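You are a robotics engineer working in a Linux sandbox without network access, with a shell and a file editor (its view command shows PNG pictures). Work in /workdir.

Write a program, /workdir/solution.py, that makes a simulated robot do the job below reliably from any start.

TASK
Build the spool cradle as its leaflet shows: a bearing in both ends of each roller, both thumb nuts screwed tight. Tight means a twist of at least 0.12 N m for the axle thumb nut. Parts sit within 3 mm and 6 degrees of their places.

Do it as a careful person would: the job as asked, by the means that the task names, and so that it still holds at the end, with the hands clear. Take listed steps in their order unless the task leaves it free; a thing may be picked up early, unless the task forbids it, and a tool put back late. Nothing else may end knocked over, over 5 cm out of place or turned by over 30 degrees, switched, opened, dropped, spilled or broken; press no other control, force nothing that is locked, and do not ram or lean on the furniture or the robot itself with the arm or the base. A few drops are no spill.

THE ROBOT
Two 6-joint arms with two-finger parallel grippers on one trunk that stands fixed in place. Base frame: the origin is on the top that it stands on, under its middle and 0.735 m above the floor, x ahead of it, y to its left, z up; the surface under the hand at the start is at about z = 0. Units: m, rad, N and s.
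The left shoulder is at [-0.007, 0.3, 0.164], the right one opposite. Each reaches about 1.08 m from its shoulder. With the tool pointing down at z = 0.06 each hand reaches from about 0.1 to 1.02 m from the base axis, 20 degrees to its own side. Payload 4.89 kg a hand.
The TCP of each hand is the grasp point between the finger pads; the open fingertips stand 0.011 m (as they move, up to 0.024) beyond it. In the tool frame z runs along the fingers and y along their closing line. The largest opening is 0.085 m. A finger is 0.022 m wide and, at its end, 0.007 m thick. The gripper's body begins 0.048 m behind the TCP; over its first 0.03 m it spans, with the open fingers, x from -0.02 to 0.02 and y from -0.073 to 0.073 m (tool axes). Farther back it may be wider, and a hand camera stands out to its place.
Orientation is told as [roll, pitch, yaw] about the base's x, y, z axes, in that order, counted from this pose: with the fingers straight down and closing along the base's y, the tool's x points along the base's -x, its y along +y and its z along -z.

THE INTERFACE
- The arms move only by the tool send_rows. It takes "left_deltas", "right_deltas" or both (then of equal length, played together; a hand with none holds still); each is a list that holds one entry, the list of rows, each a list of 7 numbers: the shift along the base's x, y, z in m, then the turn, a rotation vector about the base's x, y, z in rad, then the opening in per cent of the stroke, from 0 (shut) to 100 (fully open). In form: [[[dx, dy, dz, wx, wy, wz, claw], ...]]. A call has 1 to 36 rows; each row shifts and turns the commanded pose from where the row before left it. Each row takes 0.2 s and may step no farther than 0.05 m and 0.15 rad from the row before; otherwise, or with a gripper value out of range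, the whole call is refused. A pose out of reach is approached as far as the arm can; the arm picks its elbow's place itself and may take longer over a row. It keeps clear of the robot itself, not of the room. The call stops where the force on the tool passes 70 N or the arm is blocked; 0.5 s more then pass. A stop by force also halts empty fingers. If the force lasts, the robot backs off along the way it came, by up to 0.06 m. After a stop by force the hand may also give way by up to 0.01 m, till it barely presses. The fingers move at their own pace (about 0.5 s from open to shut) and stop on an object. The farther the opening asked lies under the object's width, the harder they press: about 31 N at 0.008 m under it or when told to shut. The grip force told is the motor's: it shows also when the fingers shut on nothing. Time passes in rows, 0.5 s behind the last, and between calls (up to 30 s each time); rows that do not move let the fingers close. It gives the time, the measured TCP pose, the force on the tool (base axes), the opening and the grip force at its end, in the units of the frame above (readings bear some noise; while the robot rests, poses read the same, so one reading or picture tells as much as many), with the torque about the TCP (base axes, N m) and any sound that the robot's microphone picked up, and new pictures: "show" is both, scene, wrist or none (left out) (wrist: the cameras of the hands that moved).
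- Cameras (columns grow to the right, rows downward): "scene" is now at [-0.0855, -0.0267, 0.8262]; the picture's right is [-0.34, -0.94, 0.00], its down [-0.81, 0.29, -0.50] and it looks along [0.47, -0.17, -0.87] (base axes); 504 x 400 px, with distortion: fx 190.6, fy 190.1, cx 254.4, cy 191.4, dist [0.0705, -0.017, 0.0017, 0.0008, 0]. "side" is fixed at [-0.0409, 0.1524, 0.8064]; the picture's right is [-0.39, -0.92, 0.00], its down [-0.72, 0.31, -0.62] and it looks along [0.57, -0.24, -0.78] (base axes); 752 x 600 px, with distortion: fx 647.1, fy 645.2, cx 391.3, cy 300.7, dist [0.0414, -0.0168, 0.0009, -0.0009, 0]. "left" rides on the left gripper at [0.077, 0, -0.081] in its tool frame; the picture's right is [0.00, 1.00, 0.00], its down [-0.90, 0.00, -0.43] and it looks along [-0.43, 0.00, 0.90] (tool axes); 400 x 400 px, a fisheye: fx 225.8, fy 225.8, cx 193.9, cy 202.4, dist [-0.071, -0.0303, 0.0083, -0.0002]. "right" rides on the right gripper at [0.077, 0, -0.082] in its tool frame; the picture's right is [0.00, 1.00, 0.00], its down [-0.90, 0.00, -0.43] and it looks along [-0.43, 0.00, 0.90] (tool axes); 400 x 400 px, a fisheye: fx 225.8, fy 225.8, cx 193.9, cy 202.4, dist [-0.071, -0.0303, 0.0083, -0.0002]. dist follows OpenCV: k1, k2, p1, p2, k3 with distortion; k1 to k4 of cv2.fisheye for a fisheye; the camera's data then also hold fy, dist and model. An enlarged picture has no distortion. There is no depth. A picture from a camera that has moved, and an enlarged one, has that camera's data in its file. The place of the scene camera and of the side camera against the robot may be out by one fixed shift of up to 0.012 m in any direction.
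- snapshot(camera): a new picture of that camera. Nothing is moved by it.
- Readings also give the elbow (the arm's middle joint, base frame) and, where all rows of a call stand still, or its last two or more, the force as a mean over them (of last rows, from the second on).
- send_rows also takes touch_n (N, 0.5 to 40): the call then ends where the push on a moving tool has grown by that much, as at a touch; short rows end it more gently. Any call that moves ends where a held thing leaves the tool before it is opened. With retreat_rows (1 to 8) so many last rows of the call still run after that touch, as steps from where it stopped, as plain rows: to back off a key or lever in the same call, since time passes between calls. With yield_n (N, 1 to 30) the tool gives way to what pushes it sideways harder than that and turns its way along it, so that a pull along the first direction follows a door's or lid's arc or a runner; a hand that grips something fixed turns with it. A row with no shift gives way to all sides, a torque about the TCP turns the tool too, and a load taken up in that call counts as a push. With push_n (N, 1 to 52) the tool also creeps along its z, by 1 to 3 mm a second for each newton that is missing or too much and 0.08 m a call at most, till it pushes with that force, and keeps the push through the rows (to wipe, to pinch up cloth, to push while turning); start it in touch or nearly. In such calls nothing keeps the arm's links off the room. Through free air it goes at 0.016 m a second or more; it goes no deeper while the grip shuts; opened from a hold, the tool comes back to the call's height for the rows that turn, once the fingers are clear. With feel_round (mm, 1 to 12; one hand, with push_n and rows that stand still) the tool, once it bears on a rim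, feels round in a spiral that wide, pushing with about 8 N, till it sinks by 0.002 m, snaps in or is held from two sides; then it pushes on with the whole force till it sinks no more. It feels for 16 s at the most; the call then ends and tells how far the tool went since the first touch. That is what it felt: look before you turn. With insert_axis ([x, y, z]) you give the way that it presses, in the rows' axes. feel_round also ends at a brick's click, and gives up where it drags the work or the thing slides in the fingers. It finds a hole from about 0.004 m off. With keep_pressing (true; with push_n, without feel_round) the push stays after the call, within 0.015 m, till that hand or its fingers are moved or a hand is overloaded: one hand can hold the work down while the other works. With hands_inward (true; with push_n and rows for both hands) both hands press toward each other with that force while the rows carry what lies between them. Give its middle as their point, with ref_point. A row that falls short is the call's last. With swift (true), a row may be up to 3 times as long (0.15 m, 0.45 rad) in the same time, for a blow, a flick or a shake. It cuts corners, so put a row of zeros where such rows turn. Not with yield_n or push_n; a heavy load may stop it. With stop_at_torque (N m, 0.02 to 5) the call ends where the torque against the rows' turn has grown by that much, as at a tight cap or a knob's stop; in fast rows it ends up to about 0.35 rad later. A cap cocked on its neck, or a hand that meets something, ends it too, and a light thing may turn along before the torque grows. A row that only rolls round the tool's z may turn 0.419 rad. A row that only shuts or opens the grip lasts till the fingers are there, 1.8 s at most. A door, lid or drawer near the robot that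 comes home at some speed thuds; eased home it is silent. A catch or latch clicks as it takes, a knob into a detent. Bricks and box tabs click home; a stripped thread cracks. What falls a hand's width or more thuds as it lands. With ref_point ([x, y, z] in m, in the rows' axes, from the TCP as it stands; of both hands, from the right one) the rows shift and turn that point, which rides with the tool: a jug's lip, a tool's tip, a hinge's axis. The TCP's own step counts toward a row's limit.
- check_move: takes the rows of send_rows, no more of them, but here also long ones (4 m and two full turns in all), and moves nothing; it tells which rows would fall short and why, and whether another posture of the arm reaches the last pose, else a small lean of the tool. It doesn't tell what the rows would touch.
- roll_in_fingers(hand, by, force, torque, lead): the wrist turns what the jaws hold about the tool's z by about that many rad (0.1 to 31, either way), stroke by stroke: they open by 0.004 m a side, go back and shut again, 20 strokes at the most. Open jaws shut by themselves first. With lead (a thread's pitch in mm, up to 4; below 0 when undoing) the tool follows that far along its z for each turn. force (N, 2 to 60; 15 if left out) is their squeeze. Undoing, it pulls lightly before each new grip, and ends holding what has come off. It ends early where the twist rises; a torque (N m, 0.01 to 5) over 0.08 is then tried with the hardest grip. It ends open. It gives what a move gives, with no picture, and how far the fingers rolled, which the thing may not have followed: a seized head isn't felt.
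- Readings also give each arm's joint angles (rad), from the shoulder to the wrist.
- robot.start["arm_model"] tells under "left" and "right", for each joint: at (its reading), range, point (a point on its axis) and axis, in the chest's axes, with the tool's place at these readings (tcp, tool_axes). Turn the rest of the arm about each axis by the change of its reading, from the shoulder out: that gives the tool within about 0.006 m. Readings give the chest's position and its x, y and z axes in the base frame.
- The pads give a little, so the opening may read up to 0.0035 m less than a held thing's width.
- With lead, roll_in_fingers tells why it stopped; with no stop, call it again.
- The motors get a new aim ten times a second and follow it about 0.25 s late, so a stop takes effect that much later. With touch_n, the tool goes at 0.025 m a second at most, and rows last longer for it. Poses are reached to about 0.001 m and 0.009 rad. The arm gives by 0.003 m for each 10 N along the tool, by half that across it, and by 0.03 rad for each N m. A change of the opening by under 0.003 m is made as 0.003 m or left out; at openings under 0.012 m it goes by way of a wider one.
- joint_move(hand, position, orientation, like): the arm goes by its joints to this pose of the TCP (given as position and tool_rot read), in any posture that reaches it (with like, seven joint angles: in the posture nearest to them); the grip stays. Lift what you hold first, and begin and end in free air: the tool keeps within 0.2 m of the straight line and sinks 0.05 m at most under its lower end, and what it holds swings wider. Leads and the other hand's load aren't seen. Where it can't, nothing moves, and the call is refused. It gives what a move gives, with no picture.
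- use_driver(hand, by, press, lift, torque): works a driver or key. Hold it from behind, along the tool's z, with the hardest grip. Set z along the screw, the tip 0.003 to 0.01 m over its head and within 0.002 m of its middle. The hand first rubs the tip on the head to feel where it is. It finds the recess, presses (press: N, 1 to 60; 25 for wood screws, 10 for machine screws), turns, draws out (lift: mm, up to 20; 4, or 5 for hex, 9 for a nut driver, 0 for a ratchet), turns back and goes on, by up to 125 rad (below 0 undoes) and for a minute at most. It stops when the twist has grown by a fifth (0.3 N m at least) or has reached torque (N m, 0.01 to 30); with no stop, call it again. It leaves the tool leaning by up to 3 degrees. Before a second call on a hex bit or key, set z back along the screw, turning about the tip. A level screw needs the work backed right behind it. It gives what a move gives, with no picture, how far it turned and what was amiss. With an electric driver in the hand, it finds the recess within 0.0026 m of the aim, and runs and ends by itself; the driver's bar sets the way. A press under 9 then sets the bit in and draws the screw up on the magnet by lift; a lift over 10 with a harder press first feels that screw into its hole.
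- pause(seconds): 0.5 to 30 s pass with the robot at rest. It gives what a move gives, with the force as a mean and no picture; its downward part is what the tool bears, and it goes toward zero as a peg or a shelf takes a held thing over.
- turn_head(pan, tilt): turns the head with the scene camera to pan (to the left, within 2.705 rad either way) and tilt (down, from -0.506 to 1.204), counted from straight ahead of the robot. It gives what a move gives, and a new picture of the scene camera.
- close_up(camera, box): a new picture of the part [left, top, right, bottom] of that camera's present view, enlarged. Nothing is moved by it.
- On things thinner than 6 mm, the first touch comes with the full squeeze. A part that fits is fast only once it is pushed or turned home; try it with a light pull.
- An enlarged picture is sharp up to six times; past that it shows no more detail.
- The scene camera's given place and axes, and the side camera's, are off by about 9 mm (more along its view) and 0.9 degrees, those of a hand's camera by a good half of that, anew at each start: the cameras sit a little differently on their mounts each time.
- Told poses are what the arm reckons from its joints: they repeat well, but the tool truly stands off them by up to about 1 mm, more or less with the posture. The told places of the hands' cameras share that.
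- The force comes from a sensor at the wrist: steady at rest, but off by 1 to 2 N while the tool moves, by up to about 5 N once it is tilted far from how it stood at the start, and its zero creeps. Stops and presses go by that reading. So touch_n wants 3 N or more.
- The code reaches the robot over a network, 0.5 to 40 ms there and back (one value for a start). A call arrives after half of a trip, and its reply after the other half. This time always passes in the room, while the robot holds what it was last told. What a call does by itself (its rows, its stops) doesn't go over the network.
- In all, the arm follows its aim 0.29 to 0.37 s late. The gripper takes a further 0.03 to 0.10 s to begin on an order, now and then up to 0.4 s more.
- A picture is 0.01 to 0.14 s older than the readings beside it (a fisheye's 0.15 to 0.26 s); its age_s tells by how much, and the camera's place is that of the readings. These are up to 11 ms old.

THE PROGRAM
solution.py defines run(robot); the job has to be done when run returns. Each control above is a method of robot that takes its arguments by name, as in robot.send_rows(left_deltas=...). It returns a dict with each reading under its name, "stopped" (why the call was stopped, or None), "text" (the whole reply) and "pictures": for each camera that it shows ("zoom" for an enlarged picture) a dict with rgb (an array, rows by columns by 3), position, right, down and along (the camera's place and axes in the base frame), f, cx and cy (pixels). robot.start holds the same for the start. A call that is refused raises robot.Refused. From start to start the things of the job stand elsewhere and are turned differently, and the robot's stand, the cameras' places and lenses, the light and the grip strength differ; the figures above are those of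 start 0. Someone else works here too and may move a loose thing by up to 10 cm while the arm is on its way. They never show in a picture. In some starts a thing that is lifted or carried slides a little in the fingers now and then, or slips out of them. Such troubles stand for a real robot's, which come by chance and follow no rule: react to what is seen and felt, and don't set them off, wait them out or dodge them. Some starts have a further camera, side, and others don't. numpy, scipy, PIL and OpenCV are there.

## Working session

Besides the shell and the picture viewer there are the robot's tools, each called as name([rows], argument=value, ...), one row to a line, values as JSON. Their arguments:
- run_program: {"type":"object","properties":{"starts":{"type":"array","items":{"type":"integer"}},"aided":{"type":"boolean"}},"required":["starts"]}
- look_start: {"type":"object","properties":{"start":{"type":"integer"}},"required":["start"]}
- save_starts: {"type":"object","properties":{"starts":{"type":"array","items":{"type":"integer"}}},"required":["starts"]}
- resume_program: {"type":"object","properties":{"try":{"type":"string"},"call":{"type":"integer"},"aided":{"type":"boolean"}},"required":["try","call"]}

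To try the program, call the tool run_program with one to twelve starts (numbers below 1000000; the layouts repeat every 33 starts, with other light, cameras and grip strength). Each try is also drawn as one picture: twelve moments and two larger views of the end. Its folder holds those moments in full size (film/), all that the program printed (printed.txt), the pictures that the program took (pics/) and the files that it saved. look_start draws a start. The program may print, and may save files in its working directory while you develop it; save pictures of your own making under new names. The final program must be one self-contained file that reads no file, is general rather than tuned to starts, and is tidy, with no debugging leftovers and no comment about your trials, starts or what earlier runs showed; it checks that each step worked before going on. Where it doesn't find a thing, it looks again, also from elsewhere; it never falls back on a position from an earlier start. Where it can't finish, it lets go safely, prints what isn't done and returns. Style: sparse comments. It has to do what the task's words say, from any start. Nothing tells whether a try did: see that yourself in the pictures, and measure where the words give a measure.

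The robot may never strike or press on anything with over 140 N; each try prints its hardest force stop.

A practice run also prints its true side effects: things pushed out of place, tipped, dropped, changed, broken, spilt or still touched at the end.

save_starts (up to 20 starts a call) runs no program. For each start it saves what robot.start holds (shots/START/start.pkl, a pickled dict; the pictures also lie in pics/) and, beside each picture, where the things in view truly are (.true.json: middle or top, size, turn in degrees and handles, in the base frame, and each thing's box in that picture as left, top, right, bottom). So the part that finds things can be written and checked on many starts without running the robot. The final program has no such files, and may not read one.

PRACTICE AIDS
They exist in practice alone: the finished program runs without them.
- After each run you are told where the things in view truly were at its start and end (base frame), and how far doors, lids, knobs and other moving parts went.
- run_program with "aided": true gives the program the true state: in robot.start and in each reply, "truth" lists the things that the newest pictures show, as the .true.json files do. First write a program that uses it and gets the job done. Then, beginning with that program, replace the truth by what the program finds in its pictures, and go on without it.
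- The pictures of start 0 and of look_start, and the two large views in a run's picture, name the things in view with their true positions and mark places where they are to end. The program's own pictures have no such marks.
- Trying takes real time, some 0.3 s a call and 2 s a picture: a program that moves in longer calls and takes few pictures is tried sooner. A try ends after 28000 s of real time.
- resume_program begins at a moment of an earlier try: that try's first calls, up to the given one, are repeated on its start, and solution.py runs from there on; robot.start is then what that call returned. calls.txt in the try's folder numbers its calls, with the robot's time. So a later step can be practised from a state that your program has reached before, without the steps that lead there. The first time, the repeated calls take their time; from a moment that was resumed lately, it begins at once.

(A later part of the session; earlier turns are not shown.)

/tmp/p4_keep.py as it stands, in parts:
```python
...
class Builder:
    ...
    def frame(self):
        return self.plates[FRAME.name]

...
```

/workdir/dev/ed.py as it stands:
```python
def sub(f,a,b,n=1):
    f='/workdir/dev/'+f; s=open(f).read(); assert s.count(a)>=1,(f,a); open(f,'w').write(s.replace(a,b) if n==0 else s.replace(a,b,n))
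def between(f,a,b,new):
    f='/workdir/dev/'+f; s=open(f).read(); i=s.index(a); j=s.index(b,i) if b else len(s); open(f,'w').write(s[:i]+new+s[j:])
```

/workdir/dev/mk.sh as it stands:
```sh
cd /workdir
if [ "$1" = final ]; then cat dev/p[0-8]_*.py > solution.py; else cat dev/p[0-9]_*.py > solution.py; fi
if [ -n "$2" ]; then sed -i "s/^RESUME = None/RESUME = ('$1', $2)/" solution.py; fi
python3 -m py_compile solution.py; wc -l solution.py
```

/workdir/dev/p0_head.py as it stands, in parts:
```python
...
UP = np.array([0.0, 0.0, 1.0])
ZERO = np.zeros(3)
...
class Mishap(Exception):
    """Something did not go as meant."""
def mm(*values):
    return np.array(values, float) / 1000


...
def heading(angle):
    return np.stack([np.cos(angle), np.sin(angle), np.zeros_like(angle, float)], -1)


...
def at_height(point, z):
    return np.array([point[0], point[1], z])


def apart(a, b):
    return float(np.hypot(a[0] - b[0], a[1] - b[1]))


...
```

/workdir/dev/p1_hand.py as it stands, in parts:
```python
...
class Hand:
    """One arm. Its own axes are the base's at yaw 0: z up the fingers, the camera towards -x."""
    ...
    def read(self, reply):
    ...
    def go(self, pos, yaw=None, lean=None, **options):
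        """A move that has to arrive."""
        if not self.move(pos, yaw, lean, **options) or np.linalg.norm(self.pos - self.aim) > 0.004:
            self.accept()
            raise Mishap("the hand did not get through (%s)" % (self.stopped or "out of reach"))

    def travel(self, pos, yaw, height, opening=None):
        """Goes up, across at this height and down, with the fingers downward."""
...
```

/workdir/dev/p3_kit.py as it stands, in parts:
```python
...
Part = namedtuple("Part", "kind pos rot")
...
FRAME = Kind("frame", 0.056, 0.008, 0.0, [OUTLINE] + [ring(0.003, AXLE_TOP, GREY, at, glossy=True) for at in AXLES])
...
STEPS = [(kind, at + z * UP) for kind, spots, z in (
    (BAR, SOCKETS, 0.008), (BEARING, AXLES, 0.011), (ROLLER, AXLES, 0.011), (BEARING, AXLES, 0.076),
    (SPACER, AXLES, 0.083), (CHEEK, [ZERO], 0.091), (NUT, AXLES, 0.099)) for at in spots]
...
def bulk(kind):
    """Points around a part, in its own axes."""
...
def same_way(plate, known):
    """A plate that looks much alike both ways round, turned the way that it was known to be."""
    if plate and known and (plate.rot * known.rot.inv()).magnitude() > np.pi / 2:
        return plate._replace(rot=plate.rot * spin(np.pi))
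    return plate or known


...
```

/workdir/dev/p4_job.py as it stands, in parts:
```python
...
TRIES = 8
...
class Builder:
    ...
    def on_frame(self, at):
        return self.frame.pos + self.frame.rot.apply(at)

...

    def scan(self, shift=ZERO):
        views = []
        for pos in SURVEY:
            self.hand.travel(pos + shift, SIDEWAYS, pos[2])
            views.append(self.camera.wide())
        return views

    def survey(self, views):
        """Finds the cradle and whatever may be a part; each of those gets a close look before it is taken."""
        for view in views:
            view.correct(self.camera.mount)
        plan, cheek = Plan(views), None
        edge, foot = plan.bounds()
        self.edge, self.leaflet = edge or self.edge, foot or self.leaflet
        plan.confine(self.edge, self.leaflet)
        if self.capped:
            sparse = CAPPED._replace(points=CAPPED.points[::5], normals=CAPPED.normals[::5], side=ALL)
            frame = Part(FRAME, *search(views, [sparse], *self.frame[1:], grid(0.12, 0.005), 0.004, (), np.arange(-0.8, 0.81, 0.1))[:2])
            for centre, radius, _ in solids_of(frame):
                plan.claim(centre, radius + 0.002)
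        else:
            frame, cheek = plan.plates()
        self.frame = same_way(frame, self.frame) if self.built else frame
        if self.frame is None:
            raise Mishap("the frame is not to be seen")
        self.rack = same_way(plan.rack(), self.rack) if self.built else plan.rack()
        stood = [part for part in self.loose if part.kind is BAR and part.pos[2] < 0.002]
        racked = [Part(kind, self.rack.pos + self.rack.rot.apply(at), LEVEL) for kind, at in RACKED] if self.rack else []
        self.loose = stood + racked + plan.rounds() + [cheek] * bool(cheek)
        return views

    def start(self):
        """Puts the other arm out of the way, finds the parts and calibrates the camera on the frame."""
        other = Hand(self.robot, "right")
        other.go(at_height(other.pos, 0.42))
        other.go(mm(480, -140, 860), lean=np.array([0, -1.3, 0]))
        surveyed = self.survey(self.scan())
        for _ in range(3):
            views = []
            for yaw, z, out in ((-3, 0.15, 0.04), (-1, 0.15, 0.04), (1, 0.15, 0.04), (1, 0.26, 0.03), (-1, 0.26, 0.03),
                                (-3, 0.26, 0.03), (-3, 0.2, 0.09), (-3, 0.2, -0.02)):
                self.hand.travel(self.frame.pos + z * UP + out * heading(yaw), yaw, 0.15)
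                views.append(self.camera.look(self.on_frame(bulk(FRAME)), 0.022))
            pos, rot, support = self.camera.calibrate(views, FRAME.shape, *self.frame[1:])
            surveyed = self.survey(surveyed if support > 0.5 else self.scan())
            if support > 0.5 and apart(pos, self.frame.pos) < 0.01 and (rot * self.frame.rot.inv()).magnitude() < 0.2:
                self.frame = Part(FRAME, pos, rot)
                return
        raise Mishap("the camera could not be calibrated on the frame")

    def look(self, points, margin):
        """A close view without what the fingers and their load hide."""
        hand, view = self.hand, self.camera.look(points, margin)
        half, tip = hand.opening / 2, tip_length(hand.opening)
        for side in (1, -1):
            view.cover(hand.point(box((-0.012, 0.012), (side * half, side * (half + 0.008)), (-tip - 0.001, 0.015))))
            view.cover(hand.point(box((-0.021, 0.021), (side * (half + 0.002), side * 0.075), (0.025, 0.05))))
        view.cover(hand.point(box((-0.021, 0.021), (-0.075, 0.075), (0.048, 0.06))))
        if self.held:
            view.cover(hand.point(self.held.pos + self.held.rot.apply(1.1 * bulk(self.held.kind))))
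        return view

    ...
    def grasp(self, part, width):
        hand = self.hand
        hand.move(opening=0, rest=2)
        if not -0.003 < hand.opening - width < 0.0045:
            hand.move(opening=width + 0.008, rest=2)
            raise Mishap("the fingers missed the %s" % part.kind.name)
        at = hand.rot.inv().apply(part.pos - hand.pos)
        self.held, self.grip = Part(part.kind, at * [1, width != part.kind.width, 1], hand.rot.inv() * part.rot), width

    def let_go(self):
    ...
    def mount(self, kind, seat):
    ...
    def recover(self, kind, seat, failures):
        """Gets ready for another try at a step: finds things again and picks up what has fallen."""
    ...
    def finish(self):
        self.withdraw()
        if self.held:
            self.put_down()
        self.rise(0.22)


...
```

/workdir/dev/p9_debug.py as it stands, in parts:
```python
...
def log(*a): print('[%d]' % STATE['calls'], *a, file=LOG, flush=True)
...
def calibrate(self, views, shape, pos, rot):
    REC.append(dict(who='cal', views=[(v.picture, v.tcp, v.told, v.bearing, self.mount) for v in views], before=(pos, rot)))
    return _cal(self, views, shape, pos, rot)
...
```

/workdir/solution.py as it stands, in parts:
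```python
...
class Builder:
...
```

```bash
cd /workdir; cat -n dev/p4_job.py | sed -n 331,800p; cat dev/p9_debug.py
```

```text
   331	        self.loose = [other for other in self.loose if other is not part]
   332	        return plain
   333	
   334	    def retrieve(self, stray):
   335	        """Takes a stray by touch; one that lies is best scooped up with the hand leaning along it."""
   336	        hand, (kind, spot, axis), solids = self.hand, stray, self.obstacles()
   337	        if axis is None:
   338	            tip = spot + max(kind.hold, 0.0015) * UP
   339	            holds = [(kind.width, [(tip, yaw, pitch) for yaw in hand.yaws(spot) for pitch in pitches])
   340	                     for pitches in ([0], [0.35, 0.6, -0.35, -0.6])]
   341	        else:
   342	            tip = spot + max(kind.width / 2 - 0.009, 0.0015) * UP
   343	            shares = {BAR.name: (0.1, 0.25, 0.4, -0.1, -0.25), ROLLER.name: (0.17, 0, -0.1)}.get(kind.name, [0])
   344	            holds = [(waist(kind), [(tip + share * kind.height * heading(yaw), yaw, pitch) for share in shares
   345	                                    for yaw in self.square(spin(axis), spot, 0.5 * pitch)]) for pitch in (SCOOP, 0, 0.4)]
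   346	            holds += [(kind.height, [(tip, yaw, 0) for yaw in self.square(spin(axis + np.pi / 2), spot)])] * (kind is not BAR)
   347	        choices = [(width, *self.roomiest(stances, width + 0.012, solids)) for width, stances in holds]
   348	        width, stance, room = max(choices, key=lambda choice: min(choice[2], 0.001))
   349	        self.tried.append(spot)
   350	        if room < -0.006:
   351	            raise Mishap("there is no room to take the fallen %s" % kind.name)
   352	        if self.reach(stance, width) > 0.0005:
   353	            hand.go(hand.pos + 0.001 * UP)
   354	        if axis is None:
   355	            self.grasp(Part(kind, spot, LEVEL), width)
   356	        else:
   357	            rot = spin(axis if width == kind.height else stance.yaw) * Rot.from_rotvec([0, np.pi / 2, 0])
   358	            self.grasp(Part(kind, spot + kind.width / 2 * UP - rot.apply(kind.height / 2 * UP), rot), width)
   359	
   360	    def put_down(self):
   361	        """Stands the held part where the table is freest or, if the hold does not allow it, lays it ready to be scooped up."""
   362	        hand, (kind, at, turn), solids = self.hand, self.held, self.obstacles()
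   363	        spot = max((mm(x, y, 0) for x in range(220, 561, 20) for y in range(-160, 21, 20)), key=lambda spot: min(
   364	            0.09, *(apart(spot, centre) - radius - 0.4 * top for centre, radius, top in solids)) - 0.03 * apart(spot, hand.pos))
   365	        middle, axis = at + turn.apply(kind.height / 2 * UP), turn.apply(UP)
   366	        stands = axis[2] > np.cos(SCOOP + 0.1)
   367	        pitch = -np.arctan2(axis[0], axis[2])
   368	        pitch = (max(pitch, -0.5 if kind.height < 0.02 else -1) if stands else -np.arctan(axis[0] and -axis[2] / axis[0]) * (abs(axis[0]) > 0.5))
   369	        tilt = Rot.from_rotvec([0, pitch * (abs(pitch) > 0.1), 0])
   370	        down = at_height(spot, -tilt.apply(self.underside() - middle)[:, 2].min())
   371	        tip = tilt.apply(tips(self.grip, pitch) - middle)
   372	        yaws = [SIDEWAYS] if kind is CHEEK else hand.yaws(spot)[2:-2]
   373	        stances = [(down + spin(yaw).apply(tip), yaw, pitch) if stands else (spot, yaw, SCOOP) for yaw in yaws]
   374	        yaw = (self.roomiest(stances, self.grip + 0.008, solids)[0] or Stance(spot, SIDEWAYS, pitch)).yaw
   375	        if not stands:
   376	            yaw = SIDEWAYS + wrap(2 * (yaw - np.arctan2(axis[1], axis[0]) - SIDEWAYS)) / 2
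   377	        self.rise()
   378	        height = CLEAR + max(kind.height / 2, 0.015)
   379	        hand.go(at_height(hand.aimed(middle), height), lean=ZERO, pivot=middle)
   380	        hand.go(at_height(spot, height), yaw, pivot=middle)
   381	        hand.go(None, lean=spin(yaw).apply(tilt.as_rotvec()), pivot=middle, rest=2)
   382	        if hand.lower(down[2] - 0.006, 4, middle) > down[2] + 0.025:
   383	            raise Mishap("the %s met something on its way down" % kind.name)
   384	        self.let_go()
   385	        if stands:
   386	            self.loose.insert(0, Part(kind, spot, spin(swing_twist(hand.rot * turn)[1])))
   387	        self.rise()
   388	
   389	    # ------------------------------------------------ fitting
   390	
   391	    def offer(self, kind, seat, entry):
   392	        """Fetches a part and brings it just over its place."""
   393	        if not self.held and not self.pick(kind):
   394	            self.put_down()
   395	            if not self.pick(kind):
   396	                raise Mishap("there is no room to take the %s" % kind.name)
   397	        hand, (kind, at, turn) = self.hand, self.held
   398	        spot = self.on_frame(seat)
   399	        if kind is CHEEK:
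   400	            yaw = min(self.square(self.frame.rot, spot), key=lambda yaw: (spin(yaw) * turn * self.frame.rot.inv()).magnitude())
   401	        else:
   402	            end = (entry - 0.008 if kind in (BEARING, NUT) else spot[2]) + kind.hold
   403	            solids = [solid for solid in self.obstacles() if apart(solid[0], spot) > 0.003]
   404	            yaw = self.roomiest([(at_height(spot, end), yaw, 0) for yaw in hand.yaws(spot)], kind.width + 0.008, solids)[0].yaw
   405	        height = CLEAR + max(-at[2], tip_length(kind.width))
   406	        self.see_frame(yaw, height)
   407	        hand.travel(at_height(self.on_frame(seat), height), yaw, height)
   408	        if not self.holding():
   409	            raise Mishap("the %s has slipped out of the fingers" % kind.name)
   410	        self.see_held()
   411	        lean, twist = swing_twist(self.held.rot)
   412	        if kind is CHEEK:
   413	            yaw += wrap(swing_twist(self.frame.rot)[1] - twist - yaw)
   414	        over = entry + (0.012 if kind is BAR else 0.005)
   415	        hand.settle(at_height(self.on_frame(seat), over), yaw, -spin(yaw).apply(lean), self.held.pos)
   416	
   417	    def feed(self, end, force, past):
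   418	        """Lowers the held part towards a height, trying round about while it sticks before another; gives the height reached."""
   419	        hand, (kind, at, _) = self.hand, self.held
   420	        over = hand.point(at)
   421	        for offset in [None, *0.0016 * heading(np.array([0, 3, 1, 4, 2, 5]) * np.pi / 3)]:
   422	            if offset is not None:
   423	                hand.go(at_height(hand.aimed(at), over[2]), pivot=at)
   424	                hand.go(over + offset, pivot=at, rest=2)
   425	            reached = hand.lower(end, force, at)
   426	            if not self.holding():
   427	                raise Mishap("the %s has slipped out of the fingers" % kind.name)
   428	            if reached < past:
   429	                return reached
   430	        raise Mishap("the %s does not go in" % kind.name)
   431	
   432	    def set_in(self, kind, seat):
   433	        entry = SOCKET_TOP if kind is BAR else AXLE_TOP
   434	        self.offer(kind, seat, entry)
   435	        reached = self.feed(seat[2] - 0.004, 8, entry - 0.007)
   436	        if not -0.003 < reached - seat[2] < (0.005 if kind is BAR else 0.003):
   437	            raise Mishap("the %s did not go into its place" % kind.name)
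   438	        self.let_go()
   439	
   440	    def push_on(self, seat):
   441	        """Starts a bearing on the axle, then pushes it home with the fingertips."""
   442	        hand, gap, top = self.hand, 0.013, seat[2] + BEARING.height
   443	        if self.begun is None:
   444	            self.offer(BEARING, seat, AXLE_TOP)
   445	            self.begun = self.feed(AXLE_TOP - 0.012, 13, AXLE_TOP - 0.001)
   446	            self.let_go()
   447	            self.rise(AXLE_TOP + 0.012)
   448	        else:
   449	            self.see_frame(hand.yaw, CLEAR + 0.025)
   450	        spot = self.on_frame(seat)
   451	        if self.begun > 0.08 or top > 0.08:
   452	            hand.go(at_height(spot, AXLE_TOP + 0.012), opening=gap, pivot=tips(gap), rest=2)
   453	            hand.settle(at_height(spot, AXLE_TOP + 0.01), pivot=tips(gap))
   454	            self.begun = hand.press(at_height(spot, max(top, 0.078)), tips(gap), home=top > 0.08) - BEARING.height
   455	        if top < 0.08:
   456	            # The axle is longer than the fingers: they reach down it leaning, with their corners.
   457	            self.rise()
   458	            solids = [solid for solid in self.obstacles() if apart(solid[0], spot) > 0.003 and solid[2] > 0.012]
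   459	            stances = [(at_height(spot, top), yaw, pitch) for yaw in hand.yaws(spot) for pitch in (0.6, -0.6)]
   460	            _, yaw, pitch = self.roomiest(stances, gap, solids)[0]
   461	            hand.go(None, yaw, opening=gap)
   462	            hand.settle(at_height(spot, CLEAR), yaw, leaning(yaw, pitch), tips(gap, pitch))
   463	            self.begun = hand.press(at_height(spot, top), tips(gap, pitch)) - BEARING.height
   464	        if abs(self.begun - seat[2]) > 0.0025:
   465	            self.begun = self.begun if self.begun > seat[2] else None
   466	            raise Mishap("the bearing did not go home")
   467	
   468	    def screw_on(self, seat):
   469	        """Screws a nut down stroke by stroke; the push that goes with each holds the light cradle fast."""
   470	        hand, wide, pivot = self.hand, NUT.width + 0.012, tips(NUT.width)
   471	        if self.begun is None:
   472	            self.offer(NUT, seat, AXLE_TOP)
   473	            self.begun = self.feed(AXLE_TOP - 0.007, 5, AXLE_TOP - 0.0012)
   474	            spot = at_height(hand.point(self.held.pos), seat[2] + 0.0065)
   475	        else:
   476	            self.see_frame(hand.yaw, CLEAR + 0.025)
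   477	            spot = self.on_frame(seat) + 0.0065 * UP
   478	            hand.go(at_height(spot, CLEAR), opening=wide, pivot=pivot, rest=2)
   479	        low, high = hand.yaws(spot)[[0, -1]]
   480	        unloaded, twists = [], [0]
   481	        for _ in range(16):
   482	            if not self.held:
   483	                hand.go(at_height(spot, max(hand.aimed(pivot)[2], spot[2])), high, ZERO, pivot=pivot)
   484	                hand.settle(spot, pivot=pivot)
   485	                unloaded.append(hand.torque[2])
   486	                begun, self.begun = self.begun, None
   487	                self.grasp(Part(NUT, hand.point(pivot) - 0.0065 * UP, LEVEL), NUT.width)
   488	                self.begun = begun
   489	            seated, began = twists[-1] > 0.1, hand.yaw
   490	            if not seated:
   491	                hand.bear(4 if self.begun > AXLE_TOP - 0.005 else 14)
   492	                seated = not hand.move(yaw=max(began - TURN, low), stop_at_torque=0.08)
   493	                self.begun -= (began - hand.yaw) * LEAD / (2 * np.pi)
   494	            if seated and unloaded and self.begun < seat[2] + 0.003:
   495	                twists.append(self.tighten(np.mean(unloaded), seat[2] + 0.0015))
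   496	            hand.ease()
   497	            hand.move(opening=wide, rest=2)
   498	            self.held = None
   499	            if twists[-1] > TIGHT + 0.04 or min(twists[-2:]) > TIGHT:
   500	                break
   501	        else:
   502	            raise Mishap("the thumb nut does not get tight")
   503	        self.rise(seat[2] + NUT.height + 0.012)
   504	        hand.go(None, opening=0.016, rest=2)
   505	        if abs(hand.lower(seat[2] + NUT.height - 0.003, 4, tips(0.016)) - seat[2] - NUT.height) > 0.0025:
   506	            raise Mishap("the thumb nut does not sit on the cheek")
   507	
   508	    def tighten(self, unloaded, floor):
   509	        """Twists a seated nut in small steps while the fingertips stay over a floor; gives the twist that it bore."""
   510	        hand, twists = self.hand, [0, 0, 0]
   511	        hand.bear(24)
   512	        while np.mean(twists[-3:]) < TIGHT + 0.07 and len(twists) < 12 and hand.move(yaw=hand.yaw - 0.05, rest=2):
   513	            if hand.point(tips(NUT.width))[2] < floor:
   514	                break
   515	            twists.append(hand.torque[2] - unloaded)
   516	        return np.convolve(twists, np.ones(3) / 3).max()
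   517	
   518	    def mount(self, kind, seat):
   519	        if kind is BEARING:
   520	            self.push_on(seat)
   521	        elif kind is NUT:
   522	            self.screw_on(seat)
   523	        else:
   524	            self.set_in(kind, seat)
   525	        self.built.append((kind, seat))
   526	        self.begun = None
   527	        self.rise()
   528	
   529	    def withdraw(self):
   530	        """Comes away from whatever went wrong."""
   531	        self.hand.accept()
   532	        if not self.holding():
   533	            self.held = None
   534	        elif self.begun is not None:
   535	            self.let_go()
   536	        self.rise()
   537	
   538	    def recover(self, kind, seat, failures):
   539	        """Gets ready for another try at a step: finds things again and picks up what has fallen."""
   540	        self.withdraw()
   541	        if self.held and failures == 1:
   542	            return
   543	        for _ in range(3):
   544	            if self.held:
   545	                self.put_down()
   546	            views = self.survey(self.scan(0.04 * (failures > 2) * heading(2.0 * failures)))
   547	            if self.begun is not None or (self.muster(kind, seat) and failures < 3) or kind is CHEEK:
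   548	                return
   549	            stray = self.stray(kind, views)
   550	            if stray is None:
   551	                return
   552	            self.retrieve(stray)
   553	        self.put_down()
   554	
   555	    def build(self):
   556	        self.start()
   557	        for step in STEPS:
   558	            for failures in range(TRIES):
   559	                try:
   560	                    if failures:
   561	                        self.recover(*step, failures)
   562	                    self.mount(*step)
   563	                    break
   564	                except (Mishap, self.robot.Refused):
   565	                    if failures == TRIES - 1:
   566	                        raise
   567	
   568	    def finish(self):
   569	        self.withdraw()
   570	        if self.held:
   571	            self.put_down()
   572	        self.rise(0.22)
   573	
   574	
   575	def run(robot):
   576	    builder = Builder(robot)
   577	    for stage in (builder.build, builder.finish):
   578	        try:
   579	            stage()
   580	        except (Mishap, robot.Refused) as why:
   581	            print("Stopped:", why)
   582	    left = [kind.name for kind, _ in STEPS[len(builder.built):]]
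   583	    print("Not fitted: " + ", ".join(left) if left else "The spool cradle is built.")


# ======== debugging
import pickle, sys, traceback, functools
np.set_printoptions(precision=1, suppress=True, linewidth=200)
LOG = open('log.txt', 'w'); REC = []; STATE = {'calls': 0, 'truth': {}}
def log(*a): print('[%d]' % STATE['calls'], *a, file=LOG, flush=True)
def short(v):
    if isinstance(v, Kind): return v.name
    if isinstance(v, (Part, Fit, Stray)): return '(' + ' '.join(short(x) for x in v) + ')'
    if isinstance(v, Rot): l, y = swing_twist(v); return 'lean%s yaw%.1f' % (np.degrees(l[:2]), np.degrees(y))
    if isinstance(v, np.ndarray): return str(v * 1e3) if v.size < 9 else '..'
    if isinstance(v, float): return '%.4f' % v
    if isinstance(v, (list, tuple)): return '[' + ', '.join(short(x) for x in v) + ']' if len(v) < 5 else '[%d]' % len(v)
    return str(v)[:60]
def traced(owner, name, after=None, enter=False):
    f = getattr(owner, name)
    @functools.wraps(f)
    def g(self, *a, **k):
        if enter: log('>>', name, *map(short, a))
        r = f(self, *a, **k)
        if not enter or after: log('  ', name, *map(short, a), '->', short(r), after(self) if after else '')
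        return r
    setattr(owner, name, g)
_fit = fit
def fit(views, shape, pos, rot, free, *a, **k):
    r = _fit(views, shape, pos, rot, free, *a, **k)
    who = sys._getframe(1).f_code.co_name
    v = views[0]
    if who != 'calibrate':
        h = STATE['builder'].hand
        log('     fit', len(REC), who, 'moved', (r.pos - pos) * 1e3, np.degrees((r.rot * rot.inv()).as_rotvec()), 'support %.2f' % r.support, ('hand %s z %.1f' % (h.rot.inv().apply(r.pos - h.pos) * 1e3, r.pos[2] * 1e3), [(t['centre'], t['tilt']) for t in STATE.get('last', []) if np.linalg.norm(t['centre'] - r.pos - [0, 0, t['size'][2] / 2]) < 0.012]) if who == 'see_held' else '')
        REC.append(dict(who=who, view=(v.picture, v.tcp, v.told, v.bearing, STATE['builder'].camera.mount), shape=[tuple(e) for e in shape], before=(pos, rot), after=tuple(r), solids=a[1] if len(a) > 1 else k.get('solids', ()), call=STATE['calls'], free=np.packbits(v.free), hand=(STATE['builder'].hand.pos, STATE['builder'].hand.rot)))
    return r
hs = lambda h: 'pos %s aim %s F %s open %.1f %s' % (h.pos * 1e3, h.aim * 1e3, h.force, h.opening * 1e3, (h.stopped or '')[:14])
for n in ('lower', 'press', 'settle'): traced(Hand, n, hs)
for n, after in (('tighten', None), ('muster', None), ('see_stray', None), ('stray', None), ('grasp', lambda b: 'open %.1f' % (b.hand.opening * 1e3)), ('see_held', lambda b: short(b.held) + ' open %.1f' % (b.hand.opening * 1e3)), ('see_frame', lambda b: short(b.frame)),
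                 ('survey', lambda b: short(b.frame) + short(b.rack) + ' '.join('%s%s' % (p.kind.name, p.pos[:2] * 1e3) for p in b.loose if p.pos[2] < 0.002))):
    if hasattr(Builder, n): traced(Builder, n, after)
_room = Builder.roomiest
def roomiest(self, *a):
    r = _room(self, *a); log('   roomiest', short(r[0]) if r[0] else None, 'room %.1f' % (r[1] * 1e3)); return r
Builder.roomiest = roomiest
for n in ('mount', 'recover', 'put_down', 'retrieve'):
    if hasattr(Builder, n): traced(Builder, n, enter=True)
_move = Hand.move
def move(self, *a, **k):
    r = _move(self, *a, **k)
    if sys._getframe(1).f_code.co_name in ('press', 'screw_on', 'bear', 'tighten'): log('       m', k, hs(self), 'T', self.torque * 1e3, 'yaw %.2f' % swing_twist(self.rot)[1], 'sq %.1f' % self.squeeze)
    return r
Hand.move = move
traced(Camera, 'calibrate', lambda c: c.mount * 1e3)
def truths(): return ' '.join('%s%s/%d' % (t['name'].split()[-1], (np.array(t['centre']) * 1e3).astype(int), t['tilt']) for t in STATE['truth'].values() if 0.1 < t['centre'][0] < 0.8)
_scan = Builder.scan
def scan(self, *a):
    STATE['truth'] = {}
    r = _scan(self, *a)
    if self.built or STATE['calls'] > 20: log('   TRUTH', truths())
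    REC.append(dict(who='survey', views=[(v.picture, v.tcp, v.told, v.bearing, self.camera.mount) for v in r], truth=dict(STATE['truth']), built=len(self.built), held=self.held and self.held.kind.name, call=STATE['calls']))
    log('   scan', len(REC) - 1)
    return r
Builder.scan = scan
_cal = Camera.calibrate
def calibrate(self, views, shape, pos, rot):
    REC.append(dict(who='cal', views=[(v.picture, v.tcp, v.told, v.bearing, self.mount) for v in views], before=(pos, rot)))
    return _cal(self, views, shape, pos, rot)
Camera.calibrate = calibrate
_init = Builder.__init__
def init(self, robot): STATE['builder'] = self; _init(self, robot)
Builder.__init__ = init
import io, os
KINDS = {k.name: k for k in (FRAME, RACK, BAR, BEARING, ROLLER, SPACER, CHEEK, NUT)}
class Pk(pickle.Pickler):
    def persistent_id(self, o):
        if isinstance(o, Kind): return ('kind', o.name)
        if isinstance(o, Spy): return ('robot',)
        if isinstance(o, type) and o.__name__ in ('Part', 'Hand', 'Camera', 'Builder', 'Fit', 'View', 'Edge'): return ('class', o.__name__)
class Unpk(pickle.Unpickler):
    def persistent_load(self, p): return KINDS[p[1]] if p[0] == 'kind' else STATE['robot'] if p[0] == 'robot' else globals()[p[1]]
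_mount = Builder.mount
def mount(self, *a):
    if not self.held: Pk(open('state_%d.pkl' % STATE['calls'], 'wb')).dump(self.__dict__)
    return _mount(self, *a)
Builder.mount = mount
RESUME = None
if RESUME:
    def init(self, robot):
        STATE['builder'] = self; STATE['calls'] = RESUME[1]
        self.begun = None; self.__dict__.update(Unpk(open('/workdir/runs/%s/state_%d.pkl' % RESUME, 'rb')).load())
    Builder.__init__ = init; Builder.start = lambda self: None
_mi = Mishap.__init__
def mi(self, *a): log('!!', *a, hs(STATE['builder'].hand)); _mi(self, *a)
Mishap.__init__ = mi
class Spy:
    def __init__(self, robot): self._r = robot
    def __getattr__(self, n):
        f = getattr(self._r, n)
        if n in ('start', 'Refused'): return f
        def g(**k):
            r = f(**k); STATE['calls'] += 1
            for t in r.get('truth', []): STATE['truth'][(t['name'], tuple(t['centre']))] = t
            STATE['last'] = r.get('truth', [])
            extra = [l for l in r['text'].split('\n') if not l.startswith(('left', 'right', 'chest', 'head', 'time'))]
            if n in ('roll_in_fingers', 'pause') or (n == 'send_rows' and any('as much as was asked' not in l for l in extra)): log('     @', n, {a: b for a, b in k.items() if 'deltas' not in a}, extra, r['left_position'], r['left_ft_force'], r['left_wrist_torque'], r['left_opening'])
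            return r
        return g
_run = run
def run(robot):
    STATE['robot'] = Spy(robot)
    try: _run(STATE['robot'])
    except Exception: log(traceback.format_exc()); print(traceback.format_exc()[-600:])
    STATE['truth'] = {}; STATE['robot'].snapshot(camera='scene'); log('END', truths())
    for r in REC:
        for v in r.get('views', [r.get('view')]): v[0].pop('truth', None)
    pickle.dump(REC, open('rec.pkl', 'wb'))
```

```bash
cd /workdir; cat dev/ed.py; cat dev/x1.py; cat dev/x2.py; cat dev/rep.sh; ls runs | tail -30; ls runs/031_start36 runs/031_start44 | head -60; nproc
```

```text
def sub(f,a,b,n=1):
    f='/workdir/dev/'+f; s=open(f).read(); assert s.count(a)>=1,(f,a); open(f,'w').write(s.replace(a,b) if n==0 else s.replace(a,b,n))
def between(f,a,b,new):
    f='/workdir/dev/'+f; s=open(f).read(); i=s.index(a); j=s.index(b,i) if b else len(s); open(f,'w').write(s[:i]+new+s[j:])


def build(self):
    self.start()
    rng = np.random.default_rng(int(self.frame.pos[0] * 1e4))
    h = self.hand
    for kind, where in [(BEARING, 0), (BEARING, 0), (BEARING, 0), (BEARING, 1), (BAR, 0), (BAR, 0), (SPACER, 1), (SPACER, 0), (NUT, 1), (NUT, 0), (ROLLER, 0), (ROLLER, 1)]:
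        try:
            self.pick(kind)
            self.rise(0.09 if where == 0 else CLEAR)
            if where:
                h.travel(at_height(self.frame.pos + rng.uniform(-0.03, 0.03, 3), h.aim[2]), h.yaw, h.aim[2])
            h.move(h.aim + 0.03 * UP * (not where) + flat(rng.uniform(-0.012, 0.012, 3)), opening=kind.width + 0.006, step=0.012, rest=2)
            self.held = None
            self.rise()
        except Mishap:
            self.held = None; h.accept(); self.rise()
    self.survey(self.scan())
    for r in REC[-1:]: log([(t['name'].split()[-1], (np.array(t['centre']) * 1e3).astype(int).tolist(), t['tilt']) for t in r['truth'].values() if 0.1 < t['centre'][0] < 0.8])
Builder.build = build


def build(self):
    h = self.hand
    R = pickle.load(open('/workdir/runs/%s/rec.pkl' % RUN, 'rb'))
    self.camera.lens = [r for r in R if r['who'] == 'survey'][0]['views'][0][0]
    self.camera.seat = Rot.from_euler('z', SIDEWAYS).inv() * Camera.axes_of(self.camera.lens)
    self.camera.mount = [r for r in R if 'view' in r][-1]['view'][4]
    self.survey(self.scan())
    for t in list(STATE['truth'].values()):
        c = np.array(t['centre'])
        if any(n in t['name'] for n in ('roller', 'spacer', 'bar', 'nut')) and 'rack' not in t['name'] and (c[0] < 0.59 or t['tilt'] > 5) and c[2] < 0.045 and c[1] > -0.3 and c[0] > 0.12:
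            h.travel(at_height(c, 0.15) + 0.077 * heading(np.pi / 2), np.pi / 2, 0.15)
            v = self.look(c, max(t['size']) / 2 + 0.02)
            REC.append(dict(who='top', view=(v.picture, v.tcp, v.told, v.bearing, self.camera.mount), truth=t))
Builder.build = build
def cinit(self, hand): self.hand = hand
Camera.__init__ = cinit
# mishaps of runs with this prefix
for d in /workdir/runs/$1*; do echo "== $(basename $d): mounts $(grep -c '>> mount' $d/log.txt) lowers $(grep -c ' lower ' $d/log.txt)"; grep '!!\|Traceback\|Error\|heard' $d/log.txt | cut -c1-${2:-150}; done
026_start3
026_start4
027_start3
028_start10
028_start11
028_start2
028_start5
028_start6
028_start7
028_start8
028_start9
029_start6
030_start10
031_start1
031_start33
031_start36
031_start37
031_start38
031_start39
031_start40
031_start41
031_start42
031_start43
031_start44
032_start66
032_start69
032_start73
032_start75
033_start69
034_start36
runs/031_start36:
calls.txt
film
film.png
log.txt
pics
printed.txt
rec.pkl
solution.py
state_115.pkl
state_136.pkl
state_157.pkl
state_175.pkl
state_193.pkl
state_31.pkl
state_81.pkl
state_99.pkl

runs/031_start44:
calls.txt
film
film.png
log.txt
pics
printed.txt
rec.pkl
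solution.py
state_106.pkl
state_124.pkl
state_162.pkl
state_199.pkl
state_222.pkl
state_239.pkl
state_258.pkl
state_274.pkl
state_290.pkl
state_308.pkl
state_31.pkl
state_326.pkl
state_48.pkl
2
```

```bash
cd /workdir/dev; cat > /tmp/e.py <<'EOF'
import sys; sys.path.insert(0,'/workdir/dev')
from ed import *
f='p4_job.py'
sub(f,'''        pitch = -np.arctan2(axis[0], axis[2])
        pitch = (max(pitch, -0.5 if kind.height < 0.02 else -1) if stands else -np.arctan(axis[0] and -axis[2] / axis[0]) * (abs(axis[0]) > 0.5))
        tilt = Rot.from_rotvec([0, pitch * (abs(pitch) > 0.1), 0])
''','''        # A low part tips the rest of the way by itself, before the camera nears the table.
        pitch = max(-np.arctan2(axis[0], axis[2]), -0.5 if kind.height < 0.02 else -1) if stands else np.arcsin(axis[2])
        pitch *= abs(pitch) > 0.1
        tilt = Rot.from_rotvec([0, pitch, 0])
''')
sub(f,'''        at = hand.rot.inv().apply(part.pos - hand.pos)
        self.held, self.grip = Part(part.kind, at * [1, width != part.kind.width, 1], hand.rot.inv() * part.rot), width
''','''        at, turn = hand.rot.inv().apply(part.pos - hand.pos), hand.rot.inv() * part.rot
        at[1] = -turn.apply(part.kind.height / 2 * UP)[1]
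        self.held, self.grip = Part(part.kind, at, turn), width
''')
sub(f,'''        self.frame = same_way(frame, self.frame) if self.built else frame
        if self.frame is None:
            raise Mishap("the frame is not to be seen")
''','''        if frame is None:
            raise Mishap("the frame is not to be seen")
        self.frame = same_way(frame, self.frame) if self.built else frame
''')
between(f,'    def start(self):','    def look(self','''    def calibrate(self, tries):
        """Finds the parts, and calibrates the camera on the frame."""
        surveyed, views = self.survey(self.scan(tries)), []
        for yaw, z, out in ((-3, 0.15, 0.04), (-1, 0.15, 0.04), (1, 0.15, 0.04), (1, 0.26, 0.03), (-1, 0.26, 0.03),
                            (-3, 0.26, 0.03), (-3, 0.2, 0.09), (-3, 0.2, -0.02)):
            self.hand.travel(self.frame.pos + z * UP + out * heading(yaw), yaw, 0.15)
            views.append(self.camera.look(self.on_frame(bulk(FRAME)), 0.022))
        pos, rot, support = self.camera.calibrate(views, FRAME.shape, *self.frame[1:])
        self.survey(surveyed)
        if support < 0.5 or apart(pos, self.frame.pos) > 0.01 or (rot * self.frame.rot.inv()).magnitude() > 0.2:
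            raise Mishap("the camera could not be calibrated on the frame")
        self.frame = Part(FRAME, pos, rot)

''')
sub(f,'''    def scan(self, shift=ZERO):
        views = []
''','''    def scan(self, tries):
        """Views of the whole table, taken from elsewhere once tries have failed."""
        views, shift = [], 0.04 * (tries > 1) * heading(2.0 * tries)
''')
sub(f,'self.scan(0.04 * (failures > 2) * heading(2.0 * failures))','self.scan(failures - 1)')
between(f,'    def build(self):','    def finish(self):','''    def persist(self, action):
        for failures in range(TRIES):
            try:
                return action(failures)
            except (Mishap, self.robot.Refused):
                if failures == TRIES - 1:
                    raise

    def advance(self, failures):
        step = STEPS[len(self.built)]
        if failures:
            self.recover(*step, failures)
        self.mount(*step)

    def start(self):
        """Puts the other arm out of the way and gets to know the table."""
        other = Hand(self.robot, "right")
        other.go(at_height(other.pos, 0.42))
        other.go(mm(480, -140, 860), lean=np.array([0, -1.3, 0]))
        self.persist(self.calibrate)

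    def build(self):
        self.start()
        while len(self.built) < len(STEPS):
            self.persist(self.advance)

''')
sub('p9_debug.py',"self.begun = None; self.__dict__.update","self.begun = self.edge = self.grip = None; self.__dict__.update")
EOF
python3 /tmp/e.py; grep -n "mount\|!!\|recover" ../runs/031_start36/log.txt | cut -c1-170 | head -20;  grep -n "mount\|!!\|recover" ../runs/031_start44/log.txt | cut -c1-170 | head -30; python3 - <<'EOF'
import pickle
class U(pickle.Unpickler):
    def persistent_load(self,p): return dict if p[0]=='robot' else (lambda *a: a) if p[0]=='class' else p
import pickletools
s=open('/workdir/runs/031_start36/state_81.pkl','rb').read()
print([a[1] for a in pickletools.genops(s) if a[0].name=='SHORT_BINUNICODE'][:120])
EOF
```

```text
5:[31] >> mount brace bar [ 15. -15.   8.]
24:[63] !! the brace bar does not go in pos [ 489.6 -185.   103.7] aim [ 489.6 -184.8  103.7] F [ 0.6 -0.6  0.7] open 11.6 stopped in row
25:[63] >> recover 1
27:[68] !! the hand did not get through (stopped in row 5 (left hand): the held thing left the tool; the commanded pose is now the measured one) pos [410.7 -49.6 250.2] a
28:[68] >> recover 2
32:[81] >> mount brace bar [ 15. -15.   8.]
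45:[99] >> mount brace bar [-15. -15.   8.]
48:[101] !! no brace bar is to be seen pos [604.4 -67.5 151.3] aim [604.6 -67.1 151.7] F [0.3 0.  0.4] open 24.5 
49:[101] >> recover 1
53:[115] >> mount brace bar [-15. -15.   8.]
60:[122] !! the brace bar is not between the fingers pos [610.4 -62.8  86.1] aim [610.3 -62.9  85.2] F [ 0.4 -0.8  0.4] open 24.5 
61:[122] >> recover 2
65:[136] >> mount brace bar [-15. -15.   8.]
72:[143] !! the brace bar is not between the fingers pos [609.8 -62.8  85.7] aim [610.  -63.   85.8] F [ 0.9 -0.4  0.5] open 24.5 
73:[143] >> recover 3
77:[157] >> mount brace bar [-15. -15.   8.]
82:[161] !! no brace bar is to be seen pos [604.4 -67.2 151.4] aim [604.6 -67.1 151.7] F [ 0.8 -1.   0.2] open 24.5 
83:[161] >> recover 4
87:[175] >> mount brace bar [-15. -15.   8.]
92:[179] !! no brace bar is to be seen pos [604.9 -64.9 151.3] aim [604.6 -65.1 151.7] F [ 1.1 -0.6 -0.3] open 24.5 
5:[31] >> mount brace bar [ 15. -15.   8.]
18:[48] >> mount brace bar [-15. -15.   8.]
31:[64] !! the brace bar did not go into its place pos [ 388.6 -173.2   98.3] aim [ 388.6 -173.    98.3] F [ 0.  -0.4  0.9] open 11.7 stopped in row
32:[64] >> recover 1
36:[78] >> mount brace bar [-15. -15.   8.]
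44:[85] !! the brace bar did not go into its place pos [ 389.4 -173.6   98.1] aim [ 388.5 -173.2   98.1] F [-0.7 -0.4  0.8] open 11.7 stopped in row
45:[85] >> recover 2
52:[106] >> mount brace bar [-15. -15.   8.]
65:[124] >> mount bearing [44. 10. 11.]
96:[162] >> mount bearing [-44.  10.  11.]
124:[199] >> mount roller [44. 10. 11.]
132:[208] !! the hand did not get through (stopped in row 4 (left hand): the held thing left the tool; the commanded pose is now the measured one) pos [ 238.1 -167.9  209
133:[208] >> recover 1
137:[222] >> mount roller [44. 10. 11.]
153:[239] >> mount roller [-44.  10.  11.]
158:[244] !! no roller is to be seen pos [ 243.2 -163.9  150.4] aim [ 243.  -164.   150.3] F [-0.3  0.2 -0.5] open 50.4 
159:[244] >> recover 1
163:[258] >> mount roller [-44.  10.  11.]
166:[260] !! no roller is to be seen pos [ 242.7 -164.2  149.9] aim [ 243.  -164.   150.3] F [-0.2 -1.  -0.7] open 50.4 
167:[260] >> recover 2
171:[274] >> mount roller [-44.  10.  11.]
174:[276] !! no roller is to be seen pos [ 244.3 -165.1  150.6] aim [ 244.  -165.   150.3] F [-0.3 -0.6 -0.4] open 50.4 
175:[276] >> recover 3
179:[290] >> mount roller [-44.  10.  11.]
184:[294] !! no roller is to be seen pos [ 240.6 -162.5  149.6] aim [ 241.  -163.   150.3] F [-0.6 -0.6 -0.5] open 50.4 
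185:[294] >> recover 4
189:[308] >> mount roller [-44.  10.  11.]
194:[312] !! no roller is to be seen pos [ 243.2 -166.2  150.5] aim [ 243.  -166.   150.3] F [-0.7 -0.4 -0.8] open 50.4 
195:[312] >> recover 5
199:[326] >> mount roller [-44.  10.  11.]
['robot', 'hand', 'class', 'Hand', 'side', 'left', 'shoulder', 'numpy._core.multiarray', '_reconstruct', 'numpy', 'ndarray', 'dtype', 'f8', '<', 'reply', 'stopped', 'text', 'time', 'left_position', 'left_tool_rot', 'left_ft_force', 'left_mean force', 'left_wrist_torque', 'left_opening', 'left_gripper_force', 'left_joint angles', 'left_elbow', 'right_position', 'right_tool_rot', 'right_ft_force', 'right_mean force', 'right_wrist_torque', 'right_opening', 'right_gripper_force', 'right_joint angles', 'right_elbow', "left joints allow a turn about the tool's z of", 'chest position', 'chest axes', 'head pan, tilt', 'truth', 'name', 'cradle frame', 'centre', 'size', 'yaw', 'tilt', 'foot_top_z', 'sealed roller bearing', 'sealed roller bearing', 'sealed roller bearing', 'sealed roller bearing', 'flanged roller', 'axle spacer', 'brace bar', 'flanged roller', 'axle spacer', 'brace bar', 'cradle cheek', 'axle thumb nut', 'axle thumb nut', 'spool cradle leaflet', 'bearing rack', 'pictures', 'pos', 'rot', 'scipy.spatial.transform._rotation', 'Rotation', 'force', 'torque', 'opening', 'squeeze', 'joints', 'stopped', 'claw', 'aim', 'aim_rot', 'camera', 'Camera', 'lens', 'position', 'right', 'down', 'along', 'f', 'cx', 'cy', 'fy', 'dist', 'model', 'fisheye', 'age_s', 'rgb', 'u1', '|', 'seat', 'mount', 'frame', 'Part', 'kind', 'rack', 'leaflet', 'loose', 'brace bar', 'bearing', 'thumb nut', 'roller', 'spacer', 'cheek', 'tried', 'built', 'held', 'begun']
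```

```bash
cd /workdir/dev; cat > /tmp/e.py <<'EOF'
import sys; sys.path.insert(0,'/workdir/dev')
from ed import *
sub('p9_debug.py',"RESUME = None\n","LIMIT = None\nif LIMIT: STEPS[LIMIT:] = [] if LIMIT < 0 else STEPS[LIMIT:]\n_adv = Builder.advance\ndef advance(self, f):\n    if LIMIT and len(self.built) >= LIMIT: raise KeyError('limit')\n    return _adv(self, f)\nBuilder.advance = advance\nRESUME = None\n")
sub('p9_debug.py',"if LIMIT: STEPS[LIMIT:] = [] if LIMIT < 0 else STEPS[LIMIT:]\n","")
sub('p9_debug.py',"    except Exception: log(traceback","    except KeyError as e: log('LIMIT', e, traceback.format_exc()[-300:] if 'limit' not in str(e) else '')\n    except Exception: log(traceback")
sub('mk.sh',"python3 -m py","if [ -n \"$3\" ]; then sed -i \"s/^LIMIT = None/LIMIT = $3/\" solution.py; fi\npython3 -m py")
EOF
python3 /tmp/e.py; sh mk.sh 031_start36 99 2
```

```text
1417 solution.py
```

resume_program(try="031_start36", call=99, aided=true)

```text
start 36: the program ran to its end; ended at 311 s after 96 calls; force stops 0; side effects: none; picture: runs/035_start36/film.png
truly, at the start (base frame, m): cradle frame middle [0.48, -0.164, 0.055], turned -20.0 degrees; sealed roller bearing middle [0.678, 0.017, 0.015], turned 164.0 degrees; sealed roller bearing middle [0.637, 0.029, 0.015], turned 164.0 degrees; sealed roller bearing middle [0.666, -0.023, 0.015], turned 164.0 degrees; sealed roller bearing middle [0.625, -0.012, 0.015], turned 164.0 degrees; flanged roller middle [0.274, 0.006, 0.036], turned 23.0 degrees; axle spacer middle [0.271, -0.099, 0.004], turned 144.0 degrees; brace bar middle [0.65, -0.077, 0.051], turned 164.0 degrees; flanged roller middle [0.291, -0.2, 0.036], turned -150.0 degrees; axle spacer middle [0.349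, -0.114, 0.004], turned 60.0 degrees; brace bar middle [0.61, -0.065, 0.051], turned 164.0 degrees; cradle cheek middle [0.482, 0.008, 0.004], turned 1.0 degrees; axle thumb nut middle [0.415, -0.074, 0.007], turned 85.0 degrees; axle thumb nut middle [0.159, 0.006, 0.007], turned 30.0 degrees; spool cradle leaflet middle [0.498, -0.403, 0.133], turned 172.0 degrees; bearing rack middle [0.644, -0.024, 0.011], turned 164.0 degrees
truly, at the end (base frame, m): cradle frame middle [0.48, -0.165, 0.055], turned -20.0 degrees; sealed roller bearing middle [0.678, 0.017, 0.015], turned 164.0 degrees; sealed roller bearing middle [0.637, 0.029, 0.015], turned 164.0 degrees; sealed roller bearing middle [0.666, -0.023, 0.015], turned 164.0 degrees; sealed roller bearing middle [0.625, -0.012, 0.015], turned 164.0 degrees; flanged roller middle [0.274, 0.006, 0.036], turned 23.0 degrees; axle spacer middle [0.271, -0.099, 0.004], turned 144.0 degrees; brace bar middle [0.488, -0.184, 0.054], turned 14.0 degrees; flanged roller middle [0.291, -0.2, 0.036], turned -150.0 degrees; axle spacer middle [0.349, -0.114, 0.004], turned 60.0 degrees; brace bar middle [0.46, -0.174, 0.054], turned -176.0 degrees; cradle cheek middle [0.482, 0.008, 0.004], turned 1.0 degrees; axle thumb nut middle [0.414, -0.085, 0.007], turned 84.0 degrees; axle thumb nut middle [0.159, 0.006, 0.007], turned 30.0 degrees; spool cradle leaflet middle [0.498, -0.403, 0.133], turned 172.0 degrees; bearing rack middle [0.643, -0.024, 0.011], turned 164.0 degrees
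```

```bash
cd /workdir; cat runs/035_start36/printed.txt; grep -v "^\[[0-9]*\]        m \|fit [0-9]" runs/035_start36/log.txt | cut -c1-210 | head -90
```

```text
[99] >> mount brace bar [-15. -15.   8.]
[99]    roomiest [[604.6 -67.1  62. ], -1.5643, 0] room 42.0
[101] !! no brace bar is to be seen pos [604.2 -67.1 152. ] aim [604.6 -67.1 151.7] F [ 0.4 -0.1  0.2] open 24.5 
[101] >> recover brace bar [-15. -15.   8.] 1
[115]    TRUTH frame[ 480 -165   55]/0 bearing[678  17  15]/0 bearing[637  29  15]/0 bearing[666 -23  15]/0 bearing[625 -12  15]/0 roller[274   6  36]/0 spacer[271 -99   4]/0 bar[ 489 -184   54]/0 roller[ 291 -
[115]    scan 1
[115]    survey [6] -> [6] (frame [ 478. -164.    0.] lean[-0. -0.] yaw-21.0)(rack [640. -26.   0.] lean[0. 0.] yaw162.0)thumb nut[413. -85.] thumb nut[157.   8.] roller[ 289. -198.] roller[273.   6.] roller[ 1
[115]    roomiest [[604.6 -67.1  62. ], -0.5171, 0] room 15.4
[117]    roomiest [[644.5 -80.   62. ], -0.5043, 0] room 15.6
[119]    muster brace bar [-15. -15.   8.] -> True 
[119] >> mount brace bar [-15. -15.   8.]
[119]    roomiest [[610.3 -62.8  62. ], -1.5552, 0] room 42.0
[121] !! no brace bar is to be seen pos [610.4 -62.4 151.7] aim [610.3 -62.8 151.7] F [ 0.3 -0.2 -0.2] open 24.5 
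[121] >> recover brace bar [-15. -15.   8.] 2
[135]    TRUTH frame[ 480 -165   55]/0 bearing[678  17  15]/0 bearing[637  29  15]/0 bearing[666 -23  15]/0 bearing[625 -12  15]/0 roller[274   6  36]/0 spacer[271 -99   4]/0 bar[ 489 -184   54]/0 roller[ 291 -
[135]    scan 5
[135]    survey [6] -> [6] (frame [ 478. -164.    0.] lean[-0. -0.] yaw-21.0)(rack [640. -26.   0.] lean[0. 0.] yaw162.0)thumb nut[413. -85.] thumb nut[157.   8.] roller[ 289. -198.] roller[273.   6.] roller[ 1
[135]    roomiest [[604.6 -67.1  62. ], -0.5171, 0] room 15.4
[137]    roomiest [[644.5 -80.   62. ], -0.5043, 0] room 15.6
[139]    roomiest [[ 458.6 -172.6   65. ], -0.5000, 0] room 6.6
[141]    muster brace bar [-15. -15.   8.] -> False 
[144]    see_stray brace bar [396. -34.   0.] -> [(brace bar [395.8 -33.4   0. ] 0.1662), 0.7858] 
[144]    stray brace bar [6] -> (brace bar [395.8 -33.4   0. ] 0.1662) 
[144] >> retrieve (brace bar [395.8 -33.4   0. ] 0.1662)
[144]    roomiest [[386.9 -34.9   1.5], 0.1662, 0.8000] room 6.0
[144]    roomiest [[373.4 -37.2   1.5], -2.9754, 0] room 19.7
[144]    roomiest [[373.4 -37.2   1.5], 0.1662, 0.4000] room 16.8
[147]    lower 0.0015 5 [ 10.    0.  -23.7] -> 0.0017 pos [396.9 -33.6  25.4] aim [396.8 -33.3  25.3] F [-1.4 -1.3  1.4] open 24.5 
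[148]    grasp (brace bar [351. -41.   6.] lean[-14.9  88.8] yaw9.5) 0.0120 -> None open 12.1
[148] >> put_down
[148]    roomiest [[364.4 -31.   22.7], -2.0278, -0.7748] room 20.1
[153]    lower 0.0395 4 [ 13.2   0.  -14.4] -> 0.0454 pos [368.8 -23.2  46.5] aim [368.6 -22.5  46.5] F [0.7 0.8 1.3] open 12.1 stopped in row
[169]    TRUTH frame[ 480 -165   55]/0 bearing[678  17  15]/0 bearing[637  29  15]/0 bearing[666 -23  15]/0 bearing[625 -12  15]/0 roller[274   6  36]/0 spacer[271 -99   4]/0 bar[ 489 -184   54]/0 roller[ 291 -
[169]    scan 9
[169]    survey [6] -> [6] (frame [ 478. -164.    0.] lean[-0. -0.] yaw-21.0)(rack [640. -26.   0.] lean[0. 0.] yaw162.0)brace bar[360. -40.] thumb nut[413. -85.] thumb nut[157.   8.] roller[273.   6.] roller[ 
[169]    roomiest [[360. -40.  57.], -1.5042, 0] room 35.0
[171]    roomiest [[604.6 -67.1  62. ], -0.5171, 0] room 15.4
[173]    roomiest [[644.5 -80.   62. ], -0.5043, 0] room 15.6
[175]    muster brace bar [-15. -15.   8.] -> True 
[175] >> mount brace bar [-15. -15.   8.]
[175]    roomiest [[359.4 -40.6  57. ], -1.5057, 0] room 34.9
[177]    roomiest [[359.8 -40.6  57. ], -1.5053, 0] room 35.1
[179]    lower 0.0570 5 [  0.    0.  -23.7] -> 0.0565 pos [359.5 -41.2  80.2] aim [359.8 -40.6  80.8] F [ 0.4 -0.1  0.2] open 24.5 
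[183]    settle [359.4 -40.6  57. ] -> None pos [359.7 -40.2  80.3] aim [359.4 -40.6  80.7] F [ 0.4 -0.4  0.7] open 24.5 
[184]    grasp (brace bar [359.4 -40.6   0. ] lean[0. 0.] yaw-116.3) 0.0120 -> None open 11.6
[184]    roomiest [[ 458.6 -172.6   65. ], -0.5000, 0] room 5.4
[187]    see_frame -0.5000 0.2083 -> None (frame [ 479.1 -165.1    0. ] lean[-0. -0.] yaw-20.6)
[189]    see_held -> None (brace bar [  0.2   0.4 -80.4] lean[0.5 0.2] yaw-30.0) open 11.6
[190]    settle [ 459.8 -173.9   38. ] -0.5000 [-9.3  1.7 -0. ] [  0.2   0.4 -80.4] -> None pos [ 459.8 -173.1  117.8] aim [ 459.6 -173.4  118.4] F [ 0.8 -0.6  0.1] open 11.6 
[191]    lower 0.0040 8 [  0.2   0.4 -80.4] -> 0.0078 pos [ 459.7 -173.4   88.2] aim [ 459.6 -173.4   88.2] F [ 0.6 -0.4  1.3] open 11.6 stopped in row
[194] LIMIT 'limit' 
[195] END frame[ 480 -165   55]/0 bearing[678  17  15]/0 bearing[637  29  15]/0 bearing[666 -23  15]/0 bearing[625 -12  15]/0 roller[274   6  36]/0 spacer[271 -99   4]/0 bar[ 488 -184   54]/0 roller[ 291 -200  
```

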